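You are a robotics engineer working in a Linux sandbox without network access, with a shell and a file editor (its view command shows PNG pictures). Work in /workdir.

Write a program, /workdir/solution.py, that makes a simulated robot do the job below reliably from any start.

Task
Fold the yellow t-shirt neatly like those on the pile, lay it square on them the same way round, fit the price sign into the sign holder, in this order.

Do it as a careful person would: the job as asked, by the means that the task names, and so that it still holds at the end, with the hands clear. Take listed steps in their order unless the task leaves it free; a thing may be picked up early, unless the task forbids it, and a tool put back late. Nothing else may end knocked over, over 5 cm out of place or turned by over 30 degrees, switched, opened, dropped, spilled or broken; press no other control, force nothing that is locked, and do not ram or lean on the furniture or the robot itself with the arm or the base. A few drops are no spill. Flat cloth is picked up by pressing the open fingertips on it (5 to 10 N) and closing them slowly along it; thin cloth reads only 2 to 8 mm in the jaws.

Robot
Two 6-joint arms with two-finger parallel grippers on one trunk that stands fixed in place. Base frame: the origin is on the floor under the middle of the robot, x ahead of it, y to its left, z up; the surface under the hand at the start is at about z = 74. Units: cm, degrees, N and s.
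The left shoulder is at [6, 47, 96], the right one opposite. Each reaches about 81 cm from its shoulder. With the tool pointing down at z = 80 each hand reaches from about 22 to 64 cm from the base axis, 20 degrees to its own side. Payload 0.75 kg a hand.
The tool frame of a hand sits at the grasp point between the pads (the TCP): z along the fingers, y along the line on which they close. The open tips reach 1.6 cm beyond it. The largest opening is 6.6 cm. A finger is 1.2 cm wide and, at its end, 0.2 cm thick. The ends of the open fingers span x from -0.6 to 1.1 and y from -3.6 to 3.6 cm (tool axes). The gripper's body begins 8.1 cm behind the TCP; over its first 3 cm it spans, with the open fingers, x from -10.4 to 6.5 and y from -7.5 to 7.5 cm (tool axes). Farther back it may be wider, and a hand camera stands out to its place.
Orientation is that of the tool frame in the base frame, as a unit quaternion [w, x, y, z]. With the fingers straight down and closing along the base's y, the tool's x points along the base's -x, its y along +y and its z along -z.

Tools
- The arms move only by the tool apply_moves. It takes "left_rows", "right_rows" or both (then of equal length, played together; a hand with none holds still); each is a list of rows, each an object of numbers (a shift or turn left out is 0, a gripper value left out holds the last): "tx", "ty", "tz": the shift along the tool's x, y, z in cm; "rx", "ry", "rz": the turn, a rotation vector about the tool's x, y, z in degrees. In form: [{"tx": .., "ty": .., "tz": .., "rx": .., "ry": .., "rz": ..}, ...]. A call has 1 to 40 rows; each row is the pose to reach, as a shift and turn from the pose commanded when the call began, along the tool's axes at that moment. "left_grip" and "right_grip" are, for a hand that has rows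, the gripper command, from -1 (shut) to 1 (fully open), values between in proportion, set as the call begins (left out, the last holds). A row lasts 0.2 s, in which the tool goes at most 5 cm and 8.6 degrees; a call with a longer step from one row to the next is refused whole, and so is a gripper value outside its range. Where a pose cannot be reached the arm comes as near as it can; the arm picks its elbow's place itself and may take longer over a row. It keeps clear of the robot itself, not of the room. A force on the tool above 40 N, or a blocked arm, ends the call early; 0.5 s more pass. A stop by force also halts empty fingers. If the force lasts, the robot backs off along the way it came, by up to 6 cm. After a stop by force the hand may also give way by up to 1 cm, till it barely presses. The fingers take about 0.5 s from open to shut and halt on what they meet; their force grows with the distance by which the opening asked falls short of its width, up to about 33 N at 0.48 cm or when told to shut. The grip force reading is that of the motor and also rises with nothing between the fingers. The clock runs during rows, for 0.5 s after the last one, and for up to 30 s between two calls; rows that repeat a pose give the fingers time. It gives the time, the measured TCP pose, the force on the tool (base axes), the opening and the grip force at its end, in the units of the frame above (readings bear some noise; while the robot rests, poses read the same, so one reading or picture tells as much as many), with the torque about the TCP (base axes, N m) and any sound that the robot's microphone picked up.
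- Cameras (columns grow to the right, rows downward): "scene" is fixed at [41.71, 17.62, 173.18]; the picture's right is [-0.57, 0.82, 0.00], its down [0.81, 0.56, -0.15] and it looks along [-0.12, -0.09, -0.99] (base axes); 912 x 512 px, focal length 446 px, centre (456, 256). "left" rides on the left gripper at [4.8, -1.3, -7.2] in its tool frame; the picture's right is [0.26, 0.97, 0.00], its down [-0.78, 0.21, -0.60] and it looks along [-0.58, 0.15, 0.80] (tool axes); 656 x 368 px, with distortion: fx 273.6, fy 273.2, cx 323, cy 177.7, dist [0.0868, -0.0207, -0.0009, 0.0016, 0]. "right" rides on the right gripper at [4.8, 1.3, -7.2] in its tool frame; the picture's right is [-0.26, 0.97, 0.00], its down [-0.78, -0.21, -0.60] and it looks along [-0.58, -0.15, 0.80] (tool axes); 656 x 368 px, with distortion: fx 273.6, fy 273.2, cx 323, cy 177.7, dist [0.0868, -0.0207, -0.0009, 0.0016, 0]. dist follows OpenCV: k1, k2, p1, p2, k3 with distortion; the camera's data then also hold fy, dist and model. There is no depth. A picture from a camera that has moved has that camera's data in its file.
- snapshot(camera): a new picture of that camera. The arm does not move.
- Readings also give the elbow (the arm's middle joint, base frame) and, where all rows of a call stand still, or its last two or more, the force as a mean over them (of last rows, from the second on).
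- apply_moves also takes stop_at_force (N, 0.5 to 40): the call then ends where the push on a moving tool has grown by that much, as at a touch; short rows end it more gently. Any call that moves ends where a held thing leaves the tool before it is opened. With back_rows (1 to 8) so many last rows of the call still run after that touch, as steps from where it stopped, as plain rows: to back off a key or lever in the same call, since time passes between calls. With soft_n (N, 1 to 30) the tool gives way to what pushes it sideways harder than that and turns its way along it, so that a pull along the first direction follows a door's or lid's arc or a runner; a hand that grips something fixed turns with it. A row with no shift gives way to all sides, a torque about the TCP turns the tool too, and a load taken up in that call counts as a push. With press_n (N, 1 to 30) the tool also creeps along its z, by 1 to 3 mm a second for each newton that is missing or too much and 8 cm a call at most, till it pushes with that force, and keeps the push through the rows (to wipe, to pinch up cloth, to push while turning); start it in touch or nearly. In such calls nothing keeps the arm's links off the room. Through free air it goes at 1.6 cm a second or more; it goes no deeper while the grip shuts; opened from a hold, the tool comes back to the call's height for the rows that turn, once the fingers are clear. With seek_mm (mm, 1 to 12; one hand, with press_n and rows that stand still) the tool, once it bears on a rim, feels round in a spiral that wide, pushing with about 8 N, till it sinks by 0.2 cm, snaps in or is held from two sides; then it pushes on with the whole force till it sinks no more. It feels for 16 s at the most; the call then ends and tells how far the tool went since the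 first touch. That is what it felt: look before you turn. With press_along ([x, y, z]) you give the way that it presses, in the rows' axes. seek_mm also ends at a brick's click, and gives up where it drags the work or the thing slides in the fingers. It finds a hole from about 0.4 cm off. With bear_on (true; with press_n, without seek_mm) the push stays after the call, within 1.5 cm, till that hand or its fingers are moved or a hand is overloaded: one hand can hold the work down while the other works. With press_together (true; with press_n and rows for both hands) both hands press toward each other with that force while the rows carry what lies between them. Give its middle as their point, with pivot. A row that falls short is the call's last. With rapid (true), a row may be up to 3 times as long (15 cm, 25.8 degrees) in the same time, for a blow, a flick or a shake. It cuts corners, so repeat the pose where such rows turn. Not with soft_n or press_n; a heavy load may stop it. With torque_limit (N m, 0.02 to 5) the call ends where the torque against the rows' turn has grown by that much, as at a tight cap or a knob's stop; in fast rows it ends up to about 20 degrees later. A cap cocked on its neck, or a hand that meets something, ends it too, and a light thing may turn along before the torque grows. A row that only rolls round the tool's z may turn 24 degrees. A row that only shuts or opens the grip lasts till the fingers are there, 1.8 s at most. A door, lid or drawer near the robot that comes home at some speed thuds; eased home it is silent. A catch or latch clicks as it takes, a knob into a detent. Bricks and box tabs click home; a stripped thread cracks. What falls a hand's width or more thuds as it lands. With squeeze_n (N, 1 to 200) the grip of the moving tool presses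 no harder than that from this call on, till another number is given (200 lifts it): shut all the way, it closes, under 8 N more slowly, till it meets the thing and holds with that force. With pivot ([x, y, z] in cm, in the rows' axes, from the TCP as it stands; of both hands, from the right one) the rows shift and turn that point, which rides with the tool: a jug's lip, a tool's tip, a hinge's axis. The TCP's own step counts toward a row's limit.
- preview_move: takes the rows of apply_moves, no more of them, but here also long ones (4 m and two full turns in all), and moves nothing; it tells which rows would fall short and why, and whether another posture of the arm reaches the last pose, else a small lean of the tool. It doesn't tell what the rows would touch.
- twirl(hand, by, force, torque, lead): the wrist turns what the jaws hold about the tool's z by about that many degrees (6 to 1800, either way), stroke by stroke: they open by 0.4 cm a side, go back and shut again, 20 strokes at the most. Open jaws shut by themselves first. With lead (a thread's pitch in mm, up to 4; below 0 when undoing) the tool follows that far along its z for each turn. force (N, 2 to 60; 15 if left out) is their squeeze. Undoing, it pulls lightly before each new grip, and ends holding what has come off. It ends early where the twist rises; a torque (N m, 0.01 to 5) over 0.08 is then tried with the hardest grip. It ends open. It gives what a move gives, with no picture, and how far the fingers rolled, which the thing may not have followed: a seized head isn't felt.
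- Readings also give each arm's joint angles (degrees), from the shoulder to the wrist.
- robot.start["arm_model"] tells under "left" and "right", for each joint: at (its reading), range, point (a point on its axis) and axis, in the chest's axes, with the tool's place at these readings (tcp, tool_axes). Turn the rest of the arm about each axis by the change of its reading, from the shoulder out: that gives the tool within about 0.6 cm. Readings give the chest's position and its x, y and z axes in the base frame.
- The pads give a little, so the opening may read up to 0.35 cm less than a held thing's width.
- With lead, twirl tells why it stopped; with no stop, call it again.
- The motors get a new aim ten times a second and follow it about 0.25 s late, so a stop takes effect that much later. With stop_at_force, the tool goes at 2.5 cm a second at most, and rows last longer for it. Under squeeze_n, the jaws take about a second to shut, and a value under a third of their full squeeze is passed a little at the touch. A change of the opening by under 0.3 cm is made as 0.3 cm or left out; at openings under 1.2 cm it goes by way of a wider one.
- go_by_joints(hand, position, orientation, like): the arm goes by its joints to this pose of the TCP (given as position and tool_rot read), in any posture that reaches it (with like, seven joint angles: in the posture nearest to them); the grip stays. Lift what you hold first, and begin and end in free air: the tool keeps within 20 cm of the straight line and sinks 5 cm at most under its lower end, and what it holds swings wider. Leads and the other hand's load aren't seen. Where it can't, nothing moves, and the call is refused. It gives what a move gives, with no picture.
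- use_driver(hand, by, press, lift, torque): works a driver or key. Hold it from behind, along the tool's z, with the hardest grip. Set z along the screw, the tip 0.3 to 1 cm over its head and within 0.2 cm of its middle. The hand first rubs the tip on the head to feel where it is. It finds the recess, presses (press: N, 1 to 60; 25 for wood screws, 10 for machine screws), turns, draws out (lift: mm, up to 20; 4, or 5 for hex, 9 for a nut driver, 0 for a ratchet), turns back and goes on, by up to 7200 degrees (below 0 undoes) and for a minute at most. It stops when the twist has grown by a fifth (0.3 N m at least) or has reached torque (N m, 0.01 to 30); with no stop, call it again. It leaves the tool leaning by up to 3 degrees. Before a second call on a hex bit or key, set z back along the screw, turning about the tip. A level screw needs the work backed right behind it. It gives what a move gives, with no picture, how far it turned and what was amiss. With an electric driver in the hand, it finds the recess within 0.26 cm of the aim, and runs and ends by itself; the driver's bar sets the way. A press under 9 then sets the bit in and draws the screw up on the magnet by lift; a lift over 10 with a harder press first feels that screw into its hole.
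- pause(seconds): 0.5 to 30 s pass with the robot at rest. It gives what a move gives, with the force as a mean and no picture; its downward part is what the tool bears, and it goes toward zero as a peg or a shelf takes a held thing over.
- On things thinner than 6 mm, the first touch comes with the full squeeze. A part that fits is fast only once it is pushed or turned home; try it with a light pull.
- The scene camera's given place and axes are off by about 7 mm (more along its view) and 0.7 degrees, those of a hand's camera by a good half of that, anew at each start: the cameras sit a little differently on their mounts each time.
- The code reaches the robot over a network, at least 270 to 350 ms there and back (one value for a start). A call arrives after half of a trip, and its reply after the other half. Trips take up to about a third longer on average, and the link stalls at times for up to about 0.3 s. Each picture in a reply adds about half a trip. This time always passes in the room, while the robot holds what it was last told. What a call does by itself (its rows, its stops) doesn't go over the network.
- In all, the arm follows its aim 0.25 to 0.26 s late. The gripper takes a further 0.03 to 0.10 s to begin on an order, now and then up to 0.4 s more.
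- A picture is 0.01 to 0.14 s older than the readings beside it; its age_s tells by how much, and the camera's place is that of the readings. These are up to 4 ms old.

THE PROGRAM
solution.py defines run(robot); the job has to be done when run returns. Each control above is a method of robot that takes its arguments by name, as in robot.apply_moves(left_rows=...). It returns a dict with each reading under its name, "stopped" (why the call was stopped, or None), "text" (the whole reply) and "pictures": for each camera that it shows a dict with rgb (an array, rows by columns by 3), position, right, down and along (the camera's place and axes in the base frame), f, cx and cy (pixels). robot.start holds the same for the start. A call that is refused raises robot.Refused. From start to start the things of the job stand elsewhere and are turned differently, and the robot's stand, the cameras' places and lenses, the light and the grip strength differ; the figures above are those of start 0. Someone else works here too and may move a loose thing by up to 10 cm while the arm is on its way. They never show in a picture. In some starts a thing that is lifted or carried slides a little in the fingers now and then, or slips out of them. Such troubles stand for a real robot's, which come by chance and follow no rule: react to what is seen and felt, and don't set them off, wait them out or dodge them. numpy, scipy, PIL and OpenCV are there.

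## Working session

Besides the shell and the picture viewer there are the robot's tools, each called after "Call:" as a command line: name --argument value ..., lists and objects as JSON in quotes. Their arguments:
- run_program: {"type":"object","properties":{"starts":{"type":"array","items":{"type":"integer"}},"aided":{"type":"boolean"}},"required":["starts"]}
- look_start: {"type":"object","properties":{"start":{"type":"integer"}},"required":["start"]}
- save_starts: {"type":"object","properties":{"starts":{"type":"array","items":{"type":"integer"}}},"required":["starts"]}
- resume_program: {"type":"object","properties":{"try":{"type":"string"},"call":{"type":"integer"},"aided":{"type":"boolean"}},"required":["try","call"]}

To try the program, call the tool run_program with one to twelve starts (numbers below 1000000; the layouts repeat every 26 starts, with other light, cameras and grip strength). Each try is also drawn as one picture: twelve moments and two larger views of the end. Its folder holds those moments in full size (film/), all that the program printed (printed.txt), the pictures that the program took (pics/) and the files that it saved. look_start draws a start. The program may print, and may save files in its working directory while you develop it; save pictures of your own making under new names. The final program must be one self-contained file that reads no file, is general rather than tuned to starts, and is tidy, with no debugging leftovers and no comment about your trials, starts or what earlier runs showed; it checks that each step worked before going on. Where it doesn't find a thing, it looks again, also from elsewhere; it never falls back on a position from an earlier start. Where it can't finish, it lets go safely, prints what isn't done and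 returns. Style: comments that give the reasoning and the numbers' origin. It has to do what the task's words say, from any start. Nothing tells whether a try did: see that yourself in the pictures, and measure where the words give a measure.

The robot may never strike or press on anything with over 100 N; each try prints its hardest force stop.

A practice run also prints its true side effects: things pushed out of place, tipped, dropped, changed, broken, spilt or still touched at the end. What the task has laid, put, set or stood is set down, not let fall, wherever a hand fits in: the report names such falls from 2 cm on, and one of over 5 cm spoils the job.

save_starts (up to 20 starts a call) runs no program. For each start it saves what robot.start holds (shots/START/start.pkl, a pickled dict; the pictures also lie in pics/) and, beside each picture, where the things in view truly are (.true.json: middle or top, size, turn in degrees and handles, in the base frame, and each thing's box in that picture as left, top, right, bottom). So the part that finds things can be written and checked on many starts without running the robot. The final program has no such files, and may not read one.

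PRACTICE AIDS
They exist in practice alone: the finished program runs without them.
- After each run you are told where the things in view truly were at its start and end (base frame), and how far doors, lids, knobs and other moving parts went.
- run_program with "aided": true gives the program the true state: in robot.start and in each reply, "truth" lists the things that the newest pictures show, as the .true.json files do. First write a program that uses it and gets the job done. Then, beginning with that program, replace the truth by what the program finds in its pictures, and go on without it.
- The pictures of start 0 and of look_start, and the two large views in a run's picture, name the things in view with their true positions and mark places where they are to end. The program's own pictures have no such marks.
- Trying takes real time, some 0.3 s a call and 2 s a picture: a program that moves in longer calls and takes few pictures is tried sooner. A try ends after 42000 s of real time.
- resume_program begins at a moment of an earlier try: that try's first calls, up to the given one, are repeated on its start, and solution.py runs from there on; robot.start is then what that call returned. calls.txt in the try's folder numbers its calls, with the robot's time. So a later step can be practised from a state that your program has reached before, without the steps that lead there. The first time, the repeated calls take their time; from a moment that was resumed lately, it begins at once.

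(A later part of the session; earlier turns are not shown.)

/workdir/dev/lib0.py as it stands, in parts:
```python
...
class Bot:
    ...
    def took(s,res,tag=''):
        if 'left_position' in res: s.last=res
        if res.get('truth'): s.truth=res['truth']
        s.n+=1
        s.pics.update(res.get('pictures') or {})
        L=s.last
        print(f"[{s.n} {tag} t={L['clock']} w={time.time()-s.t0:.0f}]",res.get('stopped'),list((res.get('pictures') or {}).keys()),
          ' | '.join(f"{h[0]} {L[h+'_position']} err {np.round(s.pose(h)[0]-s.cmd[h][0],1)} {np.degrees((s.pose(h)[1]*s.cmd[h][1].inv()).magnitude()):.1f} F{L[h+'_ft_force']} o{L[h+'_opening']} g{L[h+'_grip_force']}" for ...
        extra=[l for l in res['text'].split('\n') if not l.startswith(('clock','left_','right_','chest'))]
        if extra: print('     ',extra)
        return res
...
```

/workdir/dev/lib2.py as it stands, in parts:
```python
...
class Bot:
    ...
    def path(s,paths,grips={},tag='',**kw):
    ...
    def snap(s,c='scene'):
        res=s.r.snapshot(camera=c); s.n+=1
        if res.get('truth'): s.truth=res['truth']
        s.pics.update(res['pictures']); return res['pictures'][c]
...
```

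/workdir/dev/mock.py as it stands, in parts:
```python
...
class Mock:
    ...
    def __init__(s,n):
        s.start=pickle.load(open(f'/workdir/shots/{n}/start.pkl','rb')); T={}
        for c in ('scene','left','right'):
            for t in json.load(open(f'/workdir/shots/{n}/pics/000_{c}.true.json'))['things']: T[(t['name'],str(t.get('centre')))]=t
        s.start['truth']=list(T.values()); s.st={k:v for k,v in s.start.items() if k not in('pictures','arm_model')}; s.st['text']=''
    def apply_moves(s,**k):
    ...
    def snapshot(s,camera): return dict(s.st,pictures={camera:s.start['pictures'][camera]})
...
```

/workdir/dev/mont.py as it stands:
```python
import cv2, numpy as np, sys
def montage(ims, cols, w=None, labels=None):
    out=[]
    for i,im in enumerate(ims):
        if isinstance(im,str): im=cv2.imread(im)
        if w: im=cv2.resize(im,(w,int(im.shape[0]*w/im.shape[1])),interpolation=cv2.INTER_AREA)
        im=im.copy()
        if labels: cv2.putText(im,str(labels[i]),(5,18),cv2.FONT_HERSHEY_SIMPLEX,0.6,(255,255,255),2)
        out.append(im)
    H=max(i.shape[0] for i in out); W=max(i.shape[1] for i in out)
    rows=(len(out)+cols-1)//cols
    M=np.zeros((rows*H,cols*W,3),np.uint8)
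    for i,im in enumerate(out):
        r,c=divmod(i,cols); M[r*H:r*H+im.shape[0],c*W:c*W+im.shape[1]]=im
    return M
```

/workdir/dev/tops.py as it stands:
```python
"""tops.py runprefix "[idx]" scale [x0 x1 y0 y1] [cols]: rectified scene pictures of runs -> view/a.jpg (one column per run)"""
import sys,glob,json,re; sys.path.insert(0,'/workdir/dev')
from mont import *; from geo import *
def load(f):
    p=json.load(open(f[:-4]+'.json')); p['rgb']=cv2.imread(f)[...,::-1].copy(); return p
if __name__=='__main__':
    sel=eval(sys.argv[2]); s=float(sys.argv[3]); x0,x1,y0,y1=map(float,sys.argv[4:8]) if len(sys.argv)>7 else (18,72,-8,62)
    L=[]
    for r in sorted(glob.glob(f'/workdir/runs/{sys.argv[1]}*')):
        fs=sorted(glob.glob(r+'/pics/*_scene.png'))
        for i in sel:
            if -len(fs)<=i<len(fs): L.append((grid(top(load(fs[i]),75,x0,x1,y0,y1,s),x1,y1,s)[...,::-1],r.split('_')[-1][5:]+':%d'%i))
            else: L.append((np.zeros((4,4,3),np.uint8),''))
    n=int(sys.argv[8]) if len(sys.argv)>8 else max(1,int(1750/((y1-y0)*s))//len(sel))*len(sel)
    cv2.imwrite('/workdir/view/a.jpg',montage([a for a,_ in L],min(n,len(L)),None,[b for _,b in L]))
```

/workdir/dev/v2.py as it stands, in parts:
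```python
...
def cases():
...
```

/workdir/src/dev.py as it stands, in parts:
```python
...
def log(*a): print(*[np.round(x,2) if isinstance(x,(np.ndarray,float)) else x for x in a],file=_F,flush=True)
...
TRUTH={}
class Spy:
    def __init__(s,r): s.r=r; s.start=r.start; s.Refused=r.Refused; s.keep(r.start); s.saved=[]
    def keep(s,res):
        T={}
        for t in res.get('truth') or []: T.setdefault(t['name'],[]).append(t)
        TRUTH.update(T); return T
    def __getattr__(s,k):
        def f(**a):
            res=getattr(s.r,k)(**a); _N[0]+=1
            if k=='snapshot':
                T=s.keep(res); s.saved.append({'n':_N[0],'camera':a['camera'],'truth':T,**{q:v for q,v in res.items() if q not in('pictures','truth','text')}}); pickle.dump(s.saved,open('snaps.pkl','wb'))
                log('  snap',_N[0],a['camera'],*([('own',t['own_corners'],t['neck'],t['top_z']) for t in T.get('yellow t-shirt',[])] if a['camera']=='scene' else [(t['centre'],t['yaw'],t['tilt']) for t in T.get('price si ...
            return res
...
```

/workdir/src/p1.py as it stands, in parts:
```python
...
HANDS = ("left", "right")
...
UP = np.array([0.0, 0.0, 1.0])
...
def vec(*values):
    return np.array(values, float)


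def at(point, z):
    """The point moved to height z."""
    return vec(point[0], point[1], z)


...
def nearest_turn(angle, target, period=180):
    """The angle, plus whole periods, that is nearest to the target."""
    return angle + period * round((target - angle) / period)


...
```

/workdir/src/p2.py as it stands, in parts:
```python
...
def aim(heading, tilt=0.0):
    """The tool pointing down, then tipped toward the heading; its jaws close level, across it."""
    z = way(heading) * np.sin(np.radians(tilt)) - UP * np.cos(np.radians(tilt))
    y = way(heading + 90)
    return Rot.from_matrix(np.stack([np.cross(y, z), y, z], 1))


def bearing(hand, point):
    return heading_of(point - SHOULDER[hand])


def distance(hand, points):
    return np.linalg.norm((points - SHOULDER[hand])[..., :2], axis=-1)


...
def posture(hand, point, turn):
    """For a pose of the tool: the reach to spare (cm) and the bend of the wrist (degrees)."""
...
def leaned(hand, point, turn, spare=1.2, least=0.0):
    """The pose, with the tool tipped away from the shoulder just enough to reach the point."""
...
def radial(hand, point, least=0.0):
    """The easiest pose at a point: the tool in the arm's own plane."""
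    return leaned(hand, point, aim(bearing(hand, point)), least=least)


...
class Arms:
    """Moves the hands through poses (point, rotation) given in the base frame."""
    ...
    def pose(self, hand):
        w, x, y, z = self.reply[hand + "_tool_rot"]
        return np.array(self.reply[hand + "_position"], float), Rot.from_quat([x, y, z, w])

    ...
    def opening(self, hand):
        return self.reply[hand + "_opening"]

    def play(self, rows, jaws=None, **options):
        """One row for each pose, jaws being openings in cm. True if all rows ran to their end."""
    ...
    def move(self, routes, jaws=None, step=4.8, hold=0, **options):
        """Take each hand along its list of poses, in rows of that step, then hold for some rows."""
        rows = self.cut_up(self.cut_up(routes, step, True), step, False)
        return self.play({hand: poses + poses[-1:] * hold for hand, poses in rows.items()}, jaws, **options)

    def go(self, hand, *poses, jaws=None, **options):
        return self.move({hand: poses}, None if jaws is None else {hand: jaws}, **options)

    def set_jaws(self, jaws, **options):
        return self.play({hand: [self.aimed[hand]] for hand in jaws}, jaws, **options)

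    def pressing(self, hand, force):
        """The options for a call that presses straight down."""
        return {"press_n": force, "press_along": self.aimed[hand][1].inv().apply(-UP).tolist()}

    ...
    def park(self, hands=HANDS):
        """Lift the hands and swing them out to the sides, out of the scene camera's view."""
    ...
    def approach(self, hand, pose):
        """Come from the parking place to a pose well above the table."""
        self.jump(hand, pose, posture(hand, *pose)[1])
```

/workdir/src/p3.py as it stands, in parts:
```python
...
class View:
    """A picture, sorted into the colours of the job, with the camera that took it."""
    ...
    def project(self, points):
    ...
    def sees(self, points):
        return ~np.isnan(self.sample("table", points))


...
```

```bash
cd /workdir; tail -20 src/p3.py | head -8; head -13 runs/021_start4/log.txt | cut -c1-210; grep -n "snap.*right" -B1 runs/021_start12/log.txt | cut -c1-160 | head -24;  grep -n "snap.*right" -B1 runs/021_start4/log.txt | cut -c1-160 | head -14
```

```text
FOLDED = mirrored([(-11, -4), (-10.3, -8.4), (0, -8.9), (8.8, -9), (9.6, -6.9), (11, -5.1), (9.9, -2)])
PILE_LOOK = [Outline("cloth", FOLDED, TABLE + 1, PILE_TOP - 0.3), *print_outlines(11, PILE_TOP)]
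HOLDER_LOOK = [Outline("holder", box(HOLDER_LONG, HOLDER_WIDE), TABLE + 0.5, HOLDER_TOP, spacing=0.25)]
SIGN_LOOK = [Outline("dark", box(SIGN_WIDE, SIGN_THICK), TABLE, TABLE + SIGN_HIGH, spacing=0.2)]


def fingertip_offset(view, point, turn):
    """Where the picture shows the shut fingers' tip, less where it is read; None if not found."""
[1 park t=2.0 w=2] l [ 31.9  61.7 109.6] e[-0.  -0.3 -0.4] F[-3 -2 -3] o6.6 g0.2 q[95  0 96  0] 
[2 park t=4.7 w=4] r [ 32.4 -62.1 109.2] e[ 0.4 -0.1 -0.8] F[ 3 -2  2] o6.6 g0.0 q[94  0 97  0] 
  snap 3 scene ('own', [[51.1, 40.1, 74.2], [57.9, 42.5, 74.2], [64.9, 32.3, 74.1], [52.8, 49.1, 74.1]], [67.1, 40.4, 74.5], 84.4)
off [ 0.45 -0.31  0.  ]
PILE (65.5 12.2 h4.7) (np.float64(0.7894736842105263), np.float32(0.524525))
[4 main t=8.1 w=7] l [44.5 33.2 98. ] e[ 0.   0.2 -0. ] F[0 0 2] o6.6 g0.1 q[125   0  25   0] 
[5 main t=10.9 w=9] r [44.5 13.7 96.6] e[-0.  -0.3 -1.4] F[-4 -7  0] o6.6 g0.0 q[37  0 44  0] 
[6 main t=12.7 w=11] l [44.5 33.  83.9] e[-0.  -0.  -0.1] F[1 0 2] o0.0 g24.3 q[145   0 -42   0] | r [44.5 13.9 83.2] e[-0.  -0.1 -0.8] F[1 2 2] o0.0 g24.3 q[61 -2  3  2] 
  snap 7 scene ('own', [[51.1, 40.1, 74.2], [57.9, 42.5, 74.2], [64.9, 32.3, 74.1], [52.8, 49.1, 74.1]], [67.1, 40.4, 74.5], 84.4) ([66.2, 11.5], 4.0) ([66.3, 12.0], 1.0)
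[8 main t=15.0 w=13] l [56.  28.3 85.4] e[-0.5  0.3 -0.6] F[-3  2  1] o0.0 g23.9 q[118   0 -23   0] | r [52.   3.5 80.3] e[-0.5 -0.5 -3.7] F[ 4  4 -2] o0.0 g24.0 q[74  1 -4 -1] 
  snap 9 scene ('own', [[51.1, 40.1, 74.2], [57.9, 42.5, 74.2], [64.9, 32.3, 74.1], [52.8, 49.1, 74.1]], [67.1, 40.4, 74.5], 84.4) ([66.2, 11.5], 4.0) ([66.3, 12.0], 1.0)
[10 main t=17.5 w=15] l [42.2 26.2 80.6] e[-0.3  0.2 -1.3] F[ 3 -2 -2] o0.0 g24.4 q[136   1 -18   0] | r [41.3  4.3 81.1] e[-0.2 -0.7 -2.9] F[2 4 0] o0.0 g24.0 q[84  0 10  0] 
  snap 11 scene ('own', [[51.1, 40.1, 74.2], [57.9, 42.5, 74.2], [64.9, 32.3, 74.1], [52.8, 49.1, 74.1]], [67.1, 40.4, 74.5], 84.4) ([66.2, 11.5], 4.0) ([66.3, 12.0], 1.0)
21-[18 settle t=32.0 w=25] r [ 42.3 -21.   82.8] e[-0.3 -0.1 -0.6] F[-1  0  0] o3.99 g0.0 q[ 94   0  57 -73] 
22:  snap 19 right ([41.8, -19.0, 76.5], -71.0, 0) ([62.5, -2.7], 22.0) ([62.2, -2.5], 20.0)
--
26-[23 settle t=37.6 w=29] r [ 41.8 -18.9  81.3] e[-0.3 -0.2 -1. ] F[-2 -2  0] o3.99 g0.0 q[ 92   0  57 -71] 
27:  snap 24 right ([41.8, -19.0, 76.5], -71.0, 0) ([62.2, -2.5], 20.0) ([62.5, -2.7], 22.0)
--
31-[28 settle t=43.1 w=34] r [ 41.5 -19.2  78.4] e[-0.6 -0.3 -0.7] F[-2 -3  0] o3.99 g0.0 q[ 94   0  53 -71] 
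32:  snap 29 right ([41.8, -19.0, 76.5], -71.0, 0) ([62.2, -2.5], 20.0) ([62.5, -2.7], 22.0)
--
36-[33 settle t=50.8 w=42] r [ 29.7 -10.9  81.6] e[-0.4 -0.9 -2.3] F[ 0  0 -2] o1.1 g13.1 q[ 96   0  57 -33] 
37:  snap 34 right ([29.4, -10.7, 79.7], -92.0, 3) ([62.2, -2.5], 20.0) ([62.5, -2.7], 22.0)
--
39-[36 settle t=54.2 w=46] r [ 36.9 -10.5  82.3] e[-0.5 -0.4 -0.6] F[-3 -3  0] o1.1 g13.6 q[ 85   0  61 -40] 
40:  snap 37 right ([36.8, -10.3, 80.3], -92.0, 0) ([62.2, -2.5], 20.0) ([62.5, -2.7], 22.0)
--
42-[39 settle t=57.4 w=49] r [ 33.2 -12.4  81.6] e[-0.5 -0.7 -2.4] F[-2 -1 -2] o1.1 g14.3 q[ 94   0  58 -38] 
43:  snap 40 right ([32.9, -12.3, 79.7], -92.0, 3) ([62.2, -2.5], 20.0) ([62.5, -2.7], 22.0)
--
45-[42 settle t=60.4 w=53] r [33.5 -8.9 81.4] e[-0.4 -0.3 -0.4] F[-2 -3  0] o1.1 g13.7 q[ 88   0  58 -38] 
46:  snap 43 right ([33.3, -8.7, 79.5], -91.0, 0) ([62.2, -2.5], 20.0) ([62.5, -2.7], 22.0)
--
50-[47 settle t=65.8 w=59] r [33.9 -9.1 81. ] e[-0.4 -0.3 -0.5] F[-4 -4  0] o1.1 g13.9 q[ 88   0  58 -38] 
51:  snap 48 right ([33.7, -8.9, 79.1], -91.0, 1) ([62.2, -2.5], 20.0) ([62.5, -2.7], 22.0)
52-[49 main t=80.4 w=77] r [33.8 -9.3 78.6] e[-0.4 -0.4 -2.9] F[0 1 5] o1.1 g13.7 q[ 89   1  54 -39] ['the right tool went since the first touch: [-0.14, -0.3, 
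21-[18 settle t=30.5 w=24] r [40.  -9.9 82.9] e[-0.3 -0.4 -1. ] F[-4 -3 -1] o4.0 g0.0 q[ 85  16  56 -73] 
22:  snap 19 right ([39.5, -7.9, 76.5], -74.0, 0) ([66.2, 11.5], 4.0) ([66.3, 12.0], 1.0)
--
26-[23 settle t=35.9 w=28] r [39.4 -7.8 81.3] e[-0.3 -0.4 -1.1] F[-2 -1  0] o4.0 g0.1 q[ 82  16  55 -70] 
27:  snap 24 right ([39.5, -7.9, 76.5], -74.0, 0) ([66.2, 11.5], 4.0) ([66.3, 12.0], 1.0)
--
31-[28 settle t=41.3 w=32] r [39.4 -7.9 78.6] e[-0.5 -0.3 -0.7] F[-3 -4  0] o4.0 g0.0 q[ 83  17  51 -72] 
32:  snap 29 right ([39.5, -7.9, 76.5], -74.0, 0) ([66.2, 11.5], 4.0) ([66.3, 12.0], 1.0)
--
36-[33 settle t=48.5 w=40] r [34.7  4.  81.1] e[-0.3 -0.9 -3. ] F[ 0 -1 -2] o1.12 g13.3 q[ 60   9  61 -36] 
37:  snap 34 right ([34.6, 3.9, 78.3], -95.0, 2) ([66.3, 12.0], 1.0) ([66.2, 11.5], 4.0)
--
39-[36 settle t=51.8 w=45] r [42.   4.5 82.4] e[-0.3 -0.3 -1. ] F[-5 -6  0] o1.12 g13.2 q[ 35  10  73 -40] 
40:  snap 37 right ([41.9, 4.5, 79.6], -94.0, 3) ([66.2, 11.5], 4.0) ([66.3, 12.0], 1.0)
```

```bash
cd /workdir/dev && cat > v3.py <<'EOF'
from v2 import *
L=[]
for n,h,p,p0,off,P,R in cases():
    if n==4:
        print(h,P,p['position'],p['age_s'])
        if h=='left': im=p['rgb'][...,::-1].copy(); L.append(im)
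        for q in ((0,0,1.6),(0,6,-9.3),(0,-6,-9.3),(0,0,-20)):
            cv2.circle(im,tuple(int(x) for x in View(p,off).project(P+R.apply(q))),3,(0,0,255),-1)
cv2.imwrite('/workdir/view/a.jpg',montage(L,2))
EOF
python3 v3.py; grep -n "" ../runs/021_start4/calls.txt | sed -n 4,10p | cut -c1-250
```

```text
left [44.5 33.  83.9] [50.12, 1.58, 175.81] 0.095
right [44.5 13.9 83.2] [50.12, 1.58, 175.81] 0.095
left [56.  28.3 85.4] [50.12, 1.58, 175.81] 0.116
right [52.   3.5 80.3] [50.12, 1.58, 175.81] 0.116
4:4 8.1 s go_by_joints
5:5 10.9 s go_by_joints
6:6 12.7 s apply_moves
7:7 13.0 s snapshot
8:8 15.0 s apply_moves
9:9 15.3 s snapshot
10:10 17.5 s apply_moves
```

View /workdir/view/a.jpg

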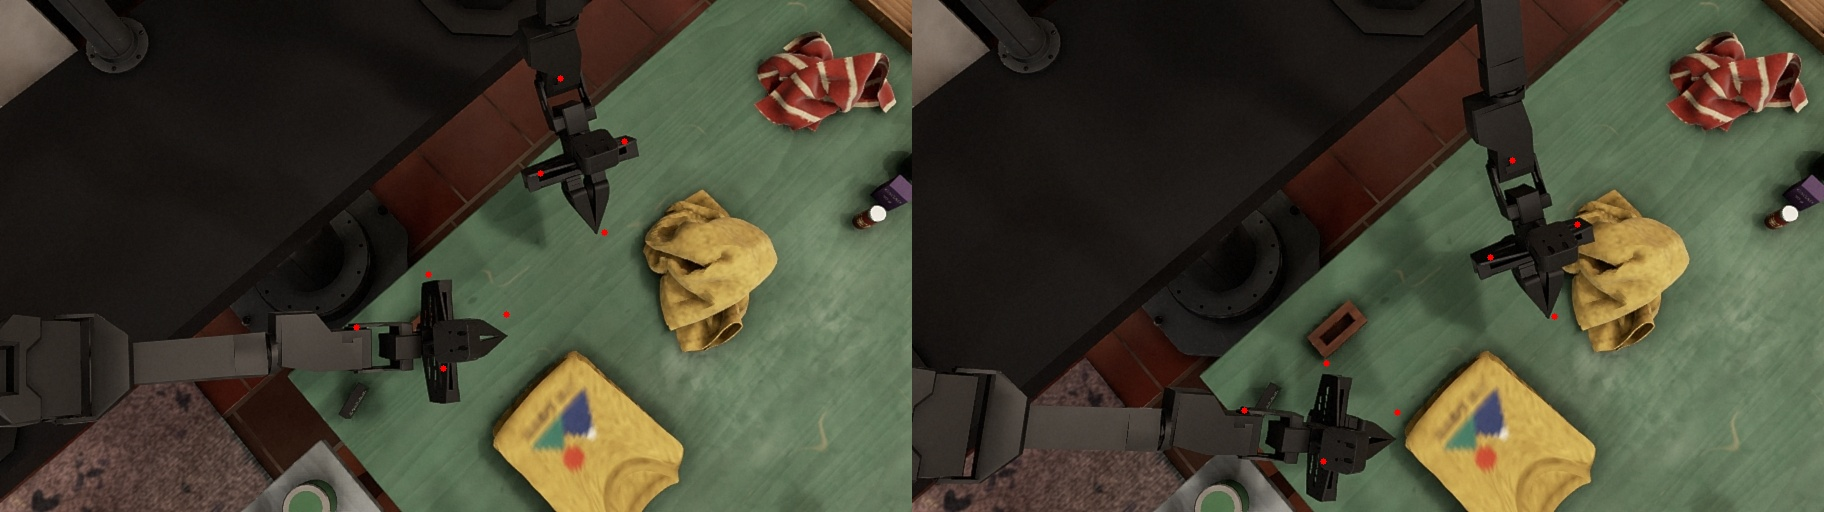

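```bash
cd /workdir && python3 - <<'EOF'
import re
s=open('src/dev.py').read()
s=s.replace("s.keep(r.start); s.saved=[]","s.keep(r.start); s.saved=[]; s.last=r.start")
s=s.replace("            if k=='snapshot':","            if 'left_position' in res: s.last=res\n            if k=='snapshot':")
s=s.replace("for q,v in res.items() if q not in('pictures','truth','text')","for q,v in s.last.items() if q not in('pictures','truth','text')")
open('src/dev.py','w').write(s)
import pickle; m=pickle.load(open('shots/4/start.pkl','rb')); print(m['arm_model']); print([k for k in m])
EOF
cat > dev/e15.py <<'EOF'
def main(robot):
    b=Arms(robot); snap=lambda c:robot.snapshot(camera=c)['pictures'][c]; rng=np.random.default_rng(1)
    b.park(); v=View(snap('scene')); H=vec(*TRUTH['sign holder'][0]['top'])
    for i in range(14):
        W={}
        for h,k in (('left',1),('right',-1)):
            for _ in range(500):
                z=rng.choice([89,92,100,110]); p=at(H,z)+vec(rng.uniform(0,28),14+k*rng.uniform(9,18),0); t=rng.uniform(52,70 if z<92 else 90)
                R=aim(bearing(h,p)+rng.choice([0,0,-25,25]),t); sp,bd=posture(h,p,R)
                if sp>3 and bd>12 and v.sees(np.array([p+vec(x,y,0) for x in(-4,4) for y in (-4,4)])).all() and distance(h,p)>42: break
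            W[h]=(p,R)
        if i==0:
            for h in HANDS: b.approach(h,radial(h,at(W[h][0],100),40))
        b.move({h:[W[h]] for h in HANDS},{h:0 for h in HANDS},hold=3,step=3.5); snap('scene')
    b.park()
    def settle(h,p,R,n=2):
        b.go(h,(p,R),step=2)
        for _ in range(n): b.go(h,(b.aimed[h][0]+(p-b.pose(h)[0])*.8,R),hold=1)
    for h in ('right','left'):
        sg=TRUTH['price sign'][0]; c=vec(*sg['centre']); R=aim(nearest_turn(sg['yaw'],bearing(h,c)),10)
        b.approach(h,radial(h,at(c,96))); b.go(h,leaned(h,at(c,88),R),jaws=6); settle(h,at(c,78.3),R); b.set_jaws({h:0}); snap(h)
        if b.opening(h)<.8: log('missed'); b.park([h]); continue
        z0=b.pose(h)[0][2]; b.go(h,leaned(h,at(c,92),R))
        for i in range(24):
            for _ in range(500):
                p=at(H,rng.choice([85,86,88,100,112]))+vec(rng.uniform(-4,34),rng.uniform(-14,30),0)
                if p[2]<92 and p[1]>H[1]+8 and p[0]>H[0]+2: continue
                Q=aim(bearing(h,p)+rng.choice([0,0,-45,45]),rng.uniform(0,65)); sp,bd=posture(h,p,Q)
                if sp>2 and 12<bd<105 and distance(h,p)>35: break
            q=b.aimed[h][0]
            b.go(h,leaned(h,at(q,max(q[2],94)),b.aimed[h][1]),leaned(h,at(p,max(p[2],94)),Q),(p,Q),hold=2); snap(h)
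        p=at(H,z0)+vec(-1,13,0); R=aim(bearing(h,p)+30,10)
        b.go(h,leaned(h,at(b.aimed[h][0],96),b.aimed[h][1]),leaned(h,at(p,94),R)); R=leaned(h,p+UP*3,R)[1] if h=='left' else R
        settle(h,p+UP*2,R,1); b.play({h:[b.aimed[h]]*6},**b.pressing(h,3)); b.set_jaws({h:5}); b.go(h,leaned(h,b.aimed[h][0]+UP*7,R)); snap(h); b.park([h]); snap('scene')
EOF
cat src/p1.py src/p2.py src/p3.py src/dev.py dev/e15.py > solution.py; timeout 200 python3 dev/mock.py 0 4 16 21
```

```text
{'left': {'at': [24.87, -15.31, 0.0, 113.28, -0.01, 82.46, 24.79], 'range': [[-175.0, 175.0], [-104.0, 70.0], [0.0, 0.0], [2.0, 178.0], [-175.0, 175.0], [-105.0, 126.0], [-175.0, 175.0]], 'point': [[6.0, 47.0, -4.81], [6.0, 47.0, 0.0], [6.0, 47.0, 0.0], [4.02, 47.92, 30.51], [21.99, 39.59, 27.74], [30.98, 35.42, 26.35], [30.91, 35.45, 15.88]], 'axis': [[0.0, 0.0, -1.0], [0.4206, 0.9073, 0.0], [0.0, 0.0, 0.0], [0.4206, 0.9073, 0.0], [-0.8985, 0.4165, 0.1386], [0.4206, 0.9072, 0.0002], [0.0067, -0.0033, 1.0]], 'slides': [False, False, False, False, False, False, False], 'tcp': [30.85, 35.49, 6.38], 'tool_axes': [[-1.0, 0.0007, 0.0059], [0.0007, 1.0, 0.0033], [-0.0059, 0.0033, -1.0]]}, 'right': {'at': [58.69, 58.64, 0.0, 11.56, -0.11, 111.29, 58.51], 'range': [[-175.0, 175.0], [-104.0, 70.0], [0.0, 0.0], [2.0, 178.0], [-175.0, 175.0], [-105.0, 126.0], [-175.0, 175.0]], 'point': [[6.0, -47.0, -4.8], [6.0, -47.0, 0.0], [6.0, -47.0, 0.0], [20.93, -22.47, 10.53], [30.71, -6.39, 17.3], [35.6, 1.65, 20.69], [35.47, 1.41, 10.22]], 'axis': [[0.0, 0.0, 1.0], [-0.8543, 0.5197, 0.0], [0.0, 0.0, 0.0], [-0.8543, 0.5197, 0.0], [0.489, 0.8038, 0.3388], [-0.854, 0.5203, -0.0018], [-0.012, -0.0232, -0.9997]], 'slides': [False, False, False, False, False, False, False], 'tcp': [35.36, 1.19, 0.72], 'tool_axes': [[-0.9999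, -0.0014, 0.0112], [-0.0017, 0.9997, -0.0232], [-0.0112, -0.0232, -0.9997]]}}
['stopped', 'text', 'clock', 'left_position', 'left_tool_rot', 'left_ft_force', 'left_moment', 'left_opening', 'left_grip_force', 'left_joint angles', 'left_elbow', 'right_position', 'right_tool_rot', 'right_ft_force', 'right_moment', 'right_opening', 'right_grip_force', 'right_joint angles', 'right_elbow', 'chest position', 'chest axes', 'pictures', 'arm_model']
0 ok 56.0 []
4 ok 55.3 ['REACH 48 left -0.9', 'REACH 49 left -0.9', 'REACH 50 left -0.9', 'REACH 51 left -0.9']
16 ok 55.6 []
21 ok 57.6 ['REACH 47 left -5.3', 'REACH 48 left -5.3', 'REACH 49 left -5.3', 'REACH 50 left -5.3', 'REACH 52 left -3.1']
```

Call:
run_program --starts '[4,12,18,0,9,2]' --aided true

```text
start 4: the program ran to its end; ended at 175 s after 111 calls; force stops 0; side effects: none; picture: runs/022_start4/film.png
truly, at the start (base frame, cm): yellow t-shirt middle [59.2, 42.2, 77.2], its own corners (two of the hem, then the upper outer ends) [[51.1, 40.1, 74.2], [57.9, 42.5, 74.2], [64.9, 32.3, 74.1], [52.8, 49.1, 74.1]], the middle of its top edge [67.1, 40.4, 74.5], 19% lying open; price sign middle [39.5, -7.9, 76.5], turned -74.0 degrees; sign holder top [38.5, 6.0, 74.6], turned -90.0 degrees; lacquer tin middle [46.0, -21.0, 77.1], turned 0.0 degrees; folded yellow t-shirt middle [66.2, 11.5, 77.1], turned -86.0 degrees; folded yellow t-shirt middle [66.3, 12.0, 75.0], turned -89.0 degrees; lacquer tin middle [47.0, -31.0, 77.1], turned 0.0 degrees
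truly, at the end (base frame, cm): yellow t-shirt middle [59.2, 42.2, 77.2], its own corners (two of the hem, then the upper outer ends) [[51.1, 40.1, 74.2], [57.9, 42.5, 74.2], [64.9, 32.3, 74.1], [52.8, 49.1, 74.1]], the middle of its top edge [67.1, 40.4, 74.5], 19% lying open; price sign middle [42.6, 21.0, 74.6], turned -92.0 degrees; sign holder top [38.5, 6.0, 74.6], turned -90.0 degrees; striped napkin middle [50.9, 76.3, 76.5], its own corners [[43.0, 77.8, 74.1], [47.0, 70.0, 74.2], [46.5, 67.3, 74.1], [61.0, 80.6, 75.0]], 19% lying open; lacquer tin middle [45.5, -41.0, 77.1], turned 0.0 degrees

start 12: the program ran to its end; ended at 277 s after 168 calls; force stops 0; side effects: none; picture: runs/022_start12/film.png
truly, at the start (base frame, cm): yellow t-shirt middle [57.2, 28.2, 77.2], its own corners (two of the hem, then the upper outer ends) [[49.0, 27.2, 74.2], [56.0, 28.6, 74.2], [61.5, 17.6, 74.1], [51.9, 35.9, 74.1]], the middle of its top edge [64.8, 25.3, 74.5], 19% lying open; price sign middle [41.8, -19.0, 76.5], turned -71.0 degrees; sign holder top [33.5, -9.0, 74.6], turned -90.0 degrees; lacquer tin middle [41.0, -36.0, 77.1], turned 0.0 degrees
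truly, at the end (base frame, cm): yellow t-shirt middle [57.2, 28.2, 77.2], its own corners (two of the hem, then the upper outer ends) [[49.0, 27.2, 74.2], [56.0, 28.6, 74.2], [61.5, 17.6, 74.1], [51.9, 35.9, 74.1]], the middle of its top edge [64.8, 25.3, 74.5], 19% lying open; price sign middle [31.8, 3.5, 76.5], turned -31.0 degrees; sign holder top [33.5, -9.0, 74.6], turned -90.0 degrees; lacquer tin middle [40.5, -56.0, 77.1], turned 0.0 degrees; striped napkin middle [45.9, 61.3, 76.5], its own corners [[38.1, 62.8, 74.1], [42.0, 55.0, 74.2], [41.5, 52.2, 74.1], [56.1, 65.6, 75.0]], 19% lying open; lacquer tin middle [42.0, -46.0, 77.1], turned 0.0 degrees; lacquer tin middle [41.0, -36.0, 77.1], turned 0.0 degrees

start 18: the program ran to its end; ended at 185 s after 111 calls; force stops 0; side effects: none; picture: runs/022_start18/film.png
truly, at the start (base frame, cm): yellow t-shirt middle [56.0, 39.6, 77.2], its own corners (two of the hem, then the upper outer ends) [[47.8, 38.0, 74.2], [54.7, 40.0, 74.2], [61.0, 29.4, 74.1], [50.0, 46.9, 74.1]], the middle of its top edge [63.8, 37.3, 74.5], 19% lying open; price sign middle [50.3, -12.3, 76.5], turned -67.0 degrees; sign holder top [43.5, 1.0, 74.6], turned -90.0 degrees; lacquer tin middle [51.0, -26.0, 77.1], turned 0.0 degrees; folded yellow t-shirt middle [65.9, 6.9, 77.1], turned -109.0 degrees; folded yellow t-shirt middle [65.7, 7.5, 75.0], turned -112.0 degrees; lacquer tin middle [52.0, -36.0, 77.1], turned 0.0 degrees
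truly, at the end (base frame, cm): yellow t-shirt middle [56.0, 39.6, 77.2], its own corners (two of the hem, then the upper outer ends) [[47.8, 38.0, 74.2], [54.7, 40.0, 74.2], [61.0, 29.4, 74.1], [50.0, 46.9, 74.1]], the middle of its top edge [63.8, 37.3, 74.5], 19% lying open; price sign middle [36.2, -9.1, 74.6], turned -26.0 degrees; sign holder top [43.5, 1.0, 74.6], turned -90.0 degrees; lacquer tin middle [50.5, -46.0, 77.1], turned 0.0 degrees; striped napkin middle [55.9, 71.3, 76.5], its own corners [[48.1, 72.8, 74.1], [52.1, 65.0, 74.2], [51.5, 62.2, 74.1], [66.1, 75.6, 75.0]], 19% lying open

start 0: the program ran to its end; ended at 182 s after 110 calls; force stops 0; side effects: none; picture: runs/022_start0/film.png
truly, at the start (base frame, cm): yellow t-shirt middle [47.8, 38.2, 77.2], its own corners (two of the hem, then the upper outer ends) [[39.8, 35.8, 74.2], [46.5, 38.4, 74.2], [53.7, 28.5, 74.1], [41.3, 44.9, 74.1]], the middle of its top edge [55.8, 36.6, 74.5], 19% lying open; price sign middle [32.0, -7.2, 76.5], turned -63.0 degrees; sign holder top [33.5, 1.0, 74.6], turned -90.0 degrees; folded yellow t-shirt middle [50.3, 3.6, 77.1], turned -86.0 degrees; folded yellow t-shirt middle [50.3, 4.1, 75.0], turned -89.0 degrees; lacquer tin middle [41.0, -26.0, 77.1], turned 0.0 degrees
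truly, at the end (base frame, cm): yellow t-shirt middle [47.8, 38.2, 77.2], its own corners (two of the hem, then the upper outer ends) [[39.8, 35.8, 74.2], [46.5, 38.4, 74.2], [53.7, 28.5, 74.1], [41.3, 44.9, 74.1]], the middle of its top edge [55.8, 36.6, 74.5], 19% lying open; price sign middle [30.6, 13.4, 74.6], turned -86.0 degrees; sign holder top [33.5, 1.0, 74.6], turned -90.0 degrees; striped napkin middle [45.9, 71.3, 76.5], its own corners [[38.1, 72.8, 74.1], [42.1, 65.0, 74.2], [41.5, 62.2, 74.1], [56.1, 75.6, 75.0]], 19% lying open; lacquer tin middle [40.5, -46.0, 77.1], turned 0.0 degrees; lacquer tin middle [42.0, -36.0, 77.1], turned 0.0 degrees

start 9: the program ran to its end; ended at 194 s after 111 calls; force stops 0; side effects: none; picture: runs/022_start9/film.png
truly, at the start (base frame, cm): yellow t-shirt middle [61.3, 32.9, 77.2], its own corners (two of the hem, then the upper outer ends) [[53.1, 31.5, 74.2], [60.0, 33.3, 74.2], [66.1, 22.6, 74.1], [55.5, 40.3, 74.1]], the middle of its top edge [69.0, 30.5, 74.5], 19% lying open; price sign middle [34.7, -17.1, 76.5], turned -94.0 degrees; sign holder top [38.5, -4.0, 74.6], turned -90.0 degrees; folded yellow t-shirt middle [59.9, -8.0, 77.1], turned -82.0 degrees; folded yellow t-shirt middle [59.8, -7.2, 75.0], turned -85.0 degrees; lacquer tin middle [46.0, -31.0, 77.1], turned 0.0 degrees; lacquer tin middle [47.0, -41.0, 77.1], turned 0.0 degrees
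truly, at the end (base frame, cm): yellow t-shirt middle [61.3, 32.9, 77.2], its own corners (two of the hem, then the upper outer ends) [[53.1, 31.5, 74.2], [60.0, 33.3, 74.2], [66.1, 22.6, 74.1], [55.5, 40.3, 74.1]], the middle of its top edge [69.0, 30.5, 74.5], 19% lying open; price sign middle [50.9, 7.3, 74.6], turned -108.0 degrees; sign holder top [38.5, -4.0, 74.6], turned -90.0 degrees; lacquer tin middle [45.5, -51.0, 77.1], turned 0.0 degrees; striped napkin middle [50.9, 66.3, 76.5], its own corners [[43.0, 67.8, 74.1], [47.0, 60.0, 74.2], [46.5, 57.3, 74.1], [61.0, 70.6, 75.0]], 19% lying open; lacquer tin middle [47.0, -41.0, 77.1], turned 0.0 degrees

start 2: the program ran to its end; ended at 173 s after 103 calls; force stops 0; side effects: none; picture: runs/022_start2/film.png
truly, at the start (base frame, cm): yellow t-shirt middle [53.9, 14.6, 77.2], its own corners (two of the hem, then the upper outer ends) [[45.9, 12.1, 74.2], [52.5, 14.8, 74.2], [60.0, 5.0, 74.1], [47.2, 21.2, 74.1]], the middle of its top edge [61.9, 13.2, 74.5], 19% lying open; price sign middle [37.7, -30.6, 76.5], turned -76.0 degrees; sign holder top [33.5, -19.0, 74.6], turned -90.0 degrees; folded yellow t-shirt middle [55.6, -19.7, 77.1], turned -88.0 degrees; folded yellow t-shirt middle [55.5, -19.4, 75.0], turned -91.0 degrees; lacquer tin middle [41.0, -46.0, 77.1], turned 0.0 degrees; lacquer tin middle [42.0, -56.0, 77.1], turned 0.0 degrees
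truly, at the end (base frame, cm): yellow t-shirt middle [53.9, 14.6, 77.2], its own corners (two of the hem, then the upper outer ends) [[45.9, 12.1, 74.2], [52.5, 14.8, 74.2], [60.0, 5.0, 74.1], [47.2, 21.2, 74.1]], the middle of its top edge [61.9, 13.2, 74.5], 19% lying open; price sign middle [60.7, -20.8, 80.7], turned 161.0 degrees; sign holder top [33.5, -19.0, 74.6], turned -90.0 degrees; lacquer tin middle [40.5, -66.0, 77.1], turned 0.0 degrees; lacquer tin middle [42.0, -56.0, 77.1], turned 0.0 degrees; lacquer tin middle [41.0, -46.0, 77.1], turned 0.0 degrees; striped napkin middle [45.9, 51.3, 76.5], its own corners [[38.1, 52.8, 74.1], [42.0, 45.0, 74.2], [41.5, 42.2, 74.1], [56.1, 55.6, 75.0]], 19% lying open
EXC Refused('it found no way there; nothing moved')
```

```bash
cd /workdir && for n in 4 18 0 9 2; do echo == $n; grep -v "snap\|^ *File\|^    " runs/022_start$n/log.txt | grep "\['\|missed\|o0.0[0-9]* g.*r \[\|Refused" | grep -v "| r" | cut -c1-260 | head -6; done; grep -A16 "press\|main.*F\[[^]]*\] o1" runs/022_start4/log.txt | tail -22 | cut -c1-170
```

```text
== 4
[71 main t=116.1 w=121] r [42.9  4.1 96.2] e[ 2.1 -1.6 10.2] F[-2 -5  0] o1.09 g31.2 q[  77 -175  -28  175] ['right hand out of reach, approached as far as the arm can: row 4 (row 4: joint 4, 6 at its end (1 is at the shoulder); short by 1.1 cm and 4.0 degrees
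[73 main t=118.2 w=124] r [49.6 12.5 93.9] e[-0.4 -0.8  5.9] F[-6 -7  0] o1.09 g30.7 q[  45 -175  -27  175] ['right hand out of reach, approached as far as the arm can: row 4 (row 4: joint 4, 6 at its end (1 is at the shoulder); short by 1.1 cm and 2.0 degrees
[75 main t=120.1 w=127] r [46.  11.6 91.6] e[6.2 0.9 3.6] F[ 4  6 -1] o1.09 g31.6 q[  45 -175  -39  175] ['right hand out of reach, approached as far as the arm can: row 3 (row 3: joint 4, 6 at its end (1 is at the shoulder); short by 1.0 cm and 3.0 degrees']
[77 main t=121.8 w=129] r [45.7 11.3 93.4] e[6.2 5.  8.5] F[-1 -1 -2] o1.09 g30.9 q[  43 -176  -43  176] ['right hand out of reach, approached as far as the arm can: row 2 (row 2: joint 4, 6 at its end (1 is at the shoulder); short by 1.3 cm and 8.0 degrees']
[81 main t=127.3 w=136] r [38.2  5.  99.7] e[ -0.7 -10.1  -0.3] F[-3 -4  0] o1.09 g30.7 q[  89 -176  -13  176] ['right hand out of reach, approached as far as the arm can: row 5 (row 5: joint 4, 6 at its end (1 is at the shoulder); short by 2.2 cm and 1.0 degr
[85 main t=133.2 w=143] r [ 45.4   7.4 108.8] e[ 0.5  0.3 -3.2] F[ 0  0 -2] o1.09 g30.6 q[  60 -175  -32  175] ['right hand out of reach, approached as far as the arm can: row 7 (row 7: joint 4, 6 at its end (1 is at the shoulder); short by 0.4 cm and 1.0 degr
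== 18
[89 main t=150.5 w=162] r [42.3 -6.7 94.3] e[-2.9 -2.6  6.3] F[0 0 0] o0.0 g20.3 q[ 84  14  49 -27] ['heard: thud', 'stopped in row 5 (right hand): the held thing left the tool; the commanded pose is now the measured one']
[94 settle t=158.4 w=170] r [42.6 13.7 82. ] e[ 0.1 -0.3  2. ] F[-4 -8  1] o0.0 g20.2 q[ 24   6  53 -35] ['right hand out of reach, approached as far as the arm can: row 8 (row 8: joint 2 at its end (1 is at the shoulder); short by 0.7 cm and 10.0 degrees)']
[95 settle t=160.3 w=171] r [42.4 13.8 81.1] e[-0.1 -0.1  0.6] F[-2 -2  1] o0.0 g20.4 q[ 25   7  52 -36] ['right hand out of reach, approached as far as the arm can: row 4 (row 4: joint 2 at its end (1 is at the shoulder); short by 0.3 cm and 10.0 degrees)']
[96 main t=162.2 w=173] r [42.4 13.9 80. ] e[ 0.   0.  -1.1] F[-1  1  1] o0.0 g20.8 q[ 26   8  50 -36] ['right hand out of reach, approached as far as the arm can: row 6 (row 6: joint 2 at its end (1 is at the shoulder); short by 0.0 cm and 0.0 degrees)']
[105 settle t=176.1 w=186] l [36.1 -8.7 78.2] e[-0.1  0.4 -0.1] F[-5  7  1] o5.98 g0.0 q[25 -6 76 39] ['left hand out of reach, approached as far as the arm can: row 5 (row 5: joint 2 at its end (1 is at the shoulder); short by 0.9 cm and 2.0 degrees)']
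[106 settle t=177.2 w=187] l [36.  -8.6 77.8] e[-0.2  0.5 -0.5] F[-2  3  0] o5.98 g0.1 q[26 -6 75 39] ['left hand out of reach, approached as far as the arm can: row 1 (row 1: joint 2 at its end (1 is at the shoulder); short by 0.4 cm and 1.0 degrees)']
== 0
[93 settle t=156.1 w=175] r [33.3 13.  81.4] e[ 0.8 -1.   1.3] F[-4 -8  1] o1.09 g33.3 q[ 22   5  72 -32] ['right hand out of reach, approached as far as the arm can: row 12 (row 12: joint 2 at its end (1 is at the shoulder); short by 0.7 cm and 3.0 degrees)']
[94 settle t=157.4 w=176] r [32.8 13.2 80.2] e[ 0.1 -0.6 -0.1] F[-4 -8  0] o1.09 g33.5 q[ 25   6  69 -33] ['right hand out of reach, approached as far as the arm can: row 2 (row 2: joint 2 at its end (1 is at the shoulder); short by 0.2 cm and 3.0 degrees)']
missed
== 9
[71 main t=125.9 w=130] r [43.7 -0.4 88.2] e[-0.3  0.1  0.2] F[1 0 1] o0.0 g25.5 q[ 73  46  50 -81] ['heard: thud', 'stopped in row 8 (right hand): the held thing left the tool; the commanded pose is now the measured one']
[91 main t=162.4 w=163] r [46.1 -8.4 98.4] e[-3.4 -3.1 10.5] F[ 1 -3  2] o0.0 g25.8 q[ 109  171    5 -168] ['right hand out of reach, approached as far as the arm can: row 7 (row 7: joint 4, 6 at its end (1 is at the shoulder); short by 0.5 cm and 5.0 degrees'
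missed
== 2
[61 main t=104.8 w=112] r [ 66.7 -20.6  98.5] e[ 23.4 -21.1  -1.5] F[2 1 0] o1.08 g31.6 q[  72  176  -22 -175] ['right hand out of reach, approached as far as the arm can: row 2 (row 2: joint 4, 6 at its end (1 is at the shoulder); short by 3.3 cm and 5.0 degr
[63 main t=106.7 w=115] r [ 66.3 -20.4  98.1] e[22.7 -8.4 13.1] F[2 1 0] o1.08 g32.0 q[  73  175  -23 -175] ['right hand out of reach, approached as far as the arm can: row 2 (row 2: joint 4, 6 at its end (1 is at the shoulder); short by 2.1 cm and 7.0 degrees
[67 main t=113.3 w=123] r [ 58.7 -21.8 100.6] e[-0.5  0.2  0.6] F[1 0 0] o0.0 g21.8 q[ 82 110 -55 -84] ['heard: thud', 'stopped in row 8 (right hand): the held thing left the tool; the commanded pose is now the measured one']
[73 main t=124.1 w=133] r [ 49.  -26.6 109.8] e[ 0.1  0.1 -2.2] F[ 1  1 -3] o0.0 g22.4 q[ 100  175  -38 -174] ['right hand out of reach, approached as far as the arm can: row 8 (row 8: joint 4, 6 at its end (1 is at the shoulder); short by 1.0 cm and 3.0 degre
[75 main t=125.9 w=136] r [ 48.9 -26.7 109.8] e[ 5.7  2.2 24.8] F[ 1 -1 -2] o0.0 g22.1 q[ 100  175  -39 -174] ['right hand out of reach, approached as far as the arm can: row 2 (row 2: joint 4, 6 at its end (1 is at the shoulder); short by 2.3 cm and 8.0 degre
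[79 main t=133.0 w=142] r [ 36.  -16.4  95.3] e[ 0.6 -0.3 10.3] F[-2 -3  0] o0.0 g22.3 q[  98  175  -62 -175] ['right hand out of reach, approached as far as the arm can: row 11 (row 11: joint 4, 6 at its end (1 is at the shoulder); short by 0.5 cm and 4.0 deg
[93 main t=144.9 w=158] r [37.8 18.8 94. ] e[ 0.3 -0.2  0. ] F[-4 -7 -1] o1.09 g30.7 q[  37 -170  -39  141] 
   REACH 94 right -9.9
[94 settle t=147.2 w=161] r [38.1 19.1 82.2] e[0.6 0.1 2.1] F[-3 -6  1] o1.09 g31.1 q[  26 -171  -41  142] ['right hand out of reach, approached as far as the arm can: ro
   REACH 95 right -10.0
[95 settle t=149.1 w=164] r [37.7 18.8 80.4] e[ 0.1 -0.3 -0.1] F[-4 -8  1] o1.09 g30.8 q[  30 -171  -38  142] ['right hand out of reach, approached as far as the arm can:
[96 main t=150.7 w=165] r [37.7 18.7 79.9] e[-0.  -0.  -0.5] F[2 2 2] o1.09 g31.0 q[  31 -171  -37  142] ['right hand out of reach, approached as far as the arm can: row 
[97 main t=151.9 w=167] r [37.6 18.8 79.9] e[-0.  0. -0.] F[0 0 2] o4.99 g0.1 q[  31 -171  -37  142] 
[98 main t=153.2 w=168] r [37.3 18.6 83.8] e[-0.3 -0.2 -3.1] F[ 2  3 -1] o4.99 g0.1 q[  35 -170  -39  141] 
  snap 99 right ([42.6, 21.0, 74.6], -92.0, 90) ([66.3, 12.0], 1.0) ([66.2, 11.5], 4.0)
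[100 park t=154.8 w=170] r [37.4 18.8 92.6] e[-0.3  0.  -3.4] F[ 0  0 -2] o4.99 g0.0 q[  34 -171  -42  142] 
[101 park t=160.2 w=174] r [ 32.4 -62.2 109.2] e[ 0.4 -0.2 -0.8] F[ 3 -1  0] o4.99 g0.0 q[94  0 96  0] 
  snap 102 scene ('own', [[51.1, 40.1, 74.2], [57.9, 42.5, 74.2], [64.9, 32.3, 74.1], [52.8, 49.1, 74.1]], [67.1, 40.4, 74.5], 84.4)
[103 main t=162.9 w=177] l [42.2 21.3 95.5] e[-0.4  0.3 -0.5] F[-4  2 -1] o0.0 g23.9 q[84  0 78  0] 
[104 main t=165.2 w=179] l [42.5 21.  87.9] e[-0.1  0.  -0.1] F[-1 -1  1] o6.0 g0.0 q[ 96  10  58 -65] 
[105 settle t=167.1 w=180] l [42.4 21.  78.2] e[-0.2  0.  -0.1] F[ 1 -1  1] o6.0 g0.0 q[100  12  44 -69] 
[106 settle t=168.3 w=181] l [42.4 21.  78. ] e[-0.3  0.1 -0.3] F[-1  1  1] o6.0 g0.0 q[100  12  43 -69] 
[107 settle t=169.5 w=182] l [42.3 21.2 78. ] e[-0.6  0.2 -0.5] F[-3  2  0] o6.0 g0.0 q[100  12  44 -69] 
[108 main t=170.7 w=183] l [42.4 21.2 78. ] e[-0.5  0.2 -0.5] F[-2  2  1] o0.0 g24.2 q[100  12  44 -70] 
  snap 109 left ([42.6, 21.0, 74.6], -92.0, 90) ([66.3, 12.0], 1.0) ([66.2, 11.5], 4.0)
missed
[110 park t=172.8 w=186] l [42.6 21.1 93.6] e[-0.3  0.2 -2.4] F[ 0  0 -2] o0.0 g24.7 q[ 89   9  70 -64] 
[111 park t=175.0 w=187] l [ 32.5  62.1 109.2] e[ 0.5  0.1 -0.8] F[3 1 1] o0.0 g24.4 q[94  0 96  0] 
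```

```bash
cd /workdir && cat > dev/v4.py <<'EOF'
import sys,glob,pickle; sys.path.insert(0,'/workdir/dev')
from tops import load,montage
for f in ('p1','p2','p3'): exec(open(f'/workdir/src/{f}.py').read())
np.set_printoptions(precision=2,suppress=True,linewidth=200)
def axes(M,q):
    P=np.array(M['point'])+vec(0,0,96); A=np.array(M['axis'],float)
    for i in range(7):
        R=Rot.from_rotvec(A[i]*(q[i]-M['at'][i]),degrees=True); P[i+1:]=P[i]+R.apply(P[i+1:]-P[i]) if i<6 else P[i+1:]; A[i+1:]=R.apply(A[i+1:]) if i<6 else A[i+1:]
    k=[0,1,3,4,5,6]; return P[k],A[k]
def pose(s,h):
    w,x,y,z=s[h+'_tool_rot']; return np.array(s[h+'_position']),Rot.from_quat([x,y,z,w])
def data(n):
    S=pickle.load(open(f'/workdir/runs/022_start{n}/snaps.pkl','rb')); M=pickle.load(open(f'/workdir/shots/{n}/start.pkl','rb'))['arm_model']; return S,M
if __name__=='__main__':
  for n in (4,12,18,0,9,2):
    S,M=data(n)
    for h in HANDS:
        D=[s for s in S if s['camera']==h and .8<s[h+'_opening']<1.5 and 'price sign' in s['truth']]
        if len(D)<8: print(n,h,len(D)); continue
        print(n,h,len(D),[tuple(np.round(pose(s,h)[1].inv().apply(vec(*s['truth']['price sign'][0]['centre'])-pose(s,h)[0]),1).tolist()) for s in D][:12])
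EOF
python3 dev/v4.py
```

```text
4 left 0
4 right 25 [(0.1, -0.1, 1.6), (1.2, -2.7, 3.7), (0.0, -0.1, 1.3), (0.9, -2.2, 3.2), (0.6, -0.2, 2.0), (0.2, -2.1, 1.6), (-0.5, -1.3, 0.6), (0.7, -0.2, 2.2), (-0.7, -1.9, 0.4), (0.3, -2.2, 1.8), (0.6, -3.7, 1.8), (0.3, -2.8, 1.5)]
12 left 25 [(-0.0, -0.2, 1.4), (0.1, -0.7, 1.4), (0.1, -0.3, 1.2), (0.2, -1.4, 0.6), (0.2, -1.2, 1.4), (0.2, 0.1, 1.2), (0.3, -1.8, 1.5), (0.5, -1.0, 1.7), (0.9, 0.1, 1.7), (0.6, -1.7, 1.7), (0.6, -1.4, 1.6), (0.5, -1.3, 1.7)]
12 right 25 [(0.2, -0.1, 1.5), (0.3, 0.2, 1.4), (0.2, 0.2, 1.5), (0.5, 0.3, 1.5), (0.2, -0.2, 1.3), (0.1, -0.3, 1.3), (0.1, -0.0, 1.3), (0.1, -0.0, 1.5), (0.7, 0.1, 1.5), (0.6, 0.1, 1.5), (0.5, 0.2, 1.6), (0.9, -0.1, 1.4)]
18 left 0
18 right 23 [(0.2, 0.0, 1.6), (0.4, 0.0, 1.9), (0.4, -0.1, 2.1), (0.3, -0.2, 2.2), (0.5, -0.0, 2.1), (0.6, -0.0, 2.1), (0.5, -0.1, 2.1), (0.5, -0.0, 2.2), (0.6, -0.0, 2.1), (1.0, -0.2, 2.5), (1.0, -0.0, 2.4), (1.0, -0.2, 2.6)]
0 left 0
0 right 25 [(0.2, 0.1, 1.6), (-0.2, -0.1, 1.4), (-0.7, 0.6, 1.3), (0.1, -0.0, 1.7), (-0.0, -0.4, 1.5), (0.3, 0.5, 1.9), (0.2, 0.0, 1.7), (-0.6, 0.3, 1.4), (0.1, -0.3, 1.6), (-0.2, -0.2, 1.4), (0.1, 0.6, 2.4), (-0.3, -0.3, 1.9)]
9 left 0
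9 right 14 [(0.2, 0.2, 1.6), (0.4, 0.5, 1.3), (0.4, 0.5, 1.5), (0.9, 1.1, 0.7), (0.2, 0.8, 1.3), (1.1, 1.2, 0.9), (0.3, 0.1, 1.6), (1.5, 1.2, 1.3), (0.7, 0.5, 2.1), (0.7, 1.2, 1.9), (1.2, 0.5, 2.0), (1.3, 0.3, 2.2)]
2 left 0
2 right 12 [(0.2, -0.0, 1.6), (0.3, -0.2, 1.7), (0.3, -0.1, 2.0), (0.4, -0.4, 2.1), (0.4, 0.1, 2.1), (0.1, -0.3, 2.1), (0.5, 0.1, 2.2), (0.1, 0.1, 2.4), (0.1, -0.0, 2.5), (0.1, -0.0, 2.5), (0.1, 0.0, 2.5), (0.3, 0.4, 2.5)]
```

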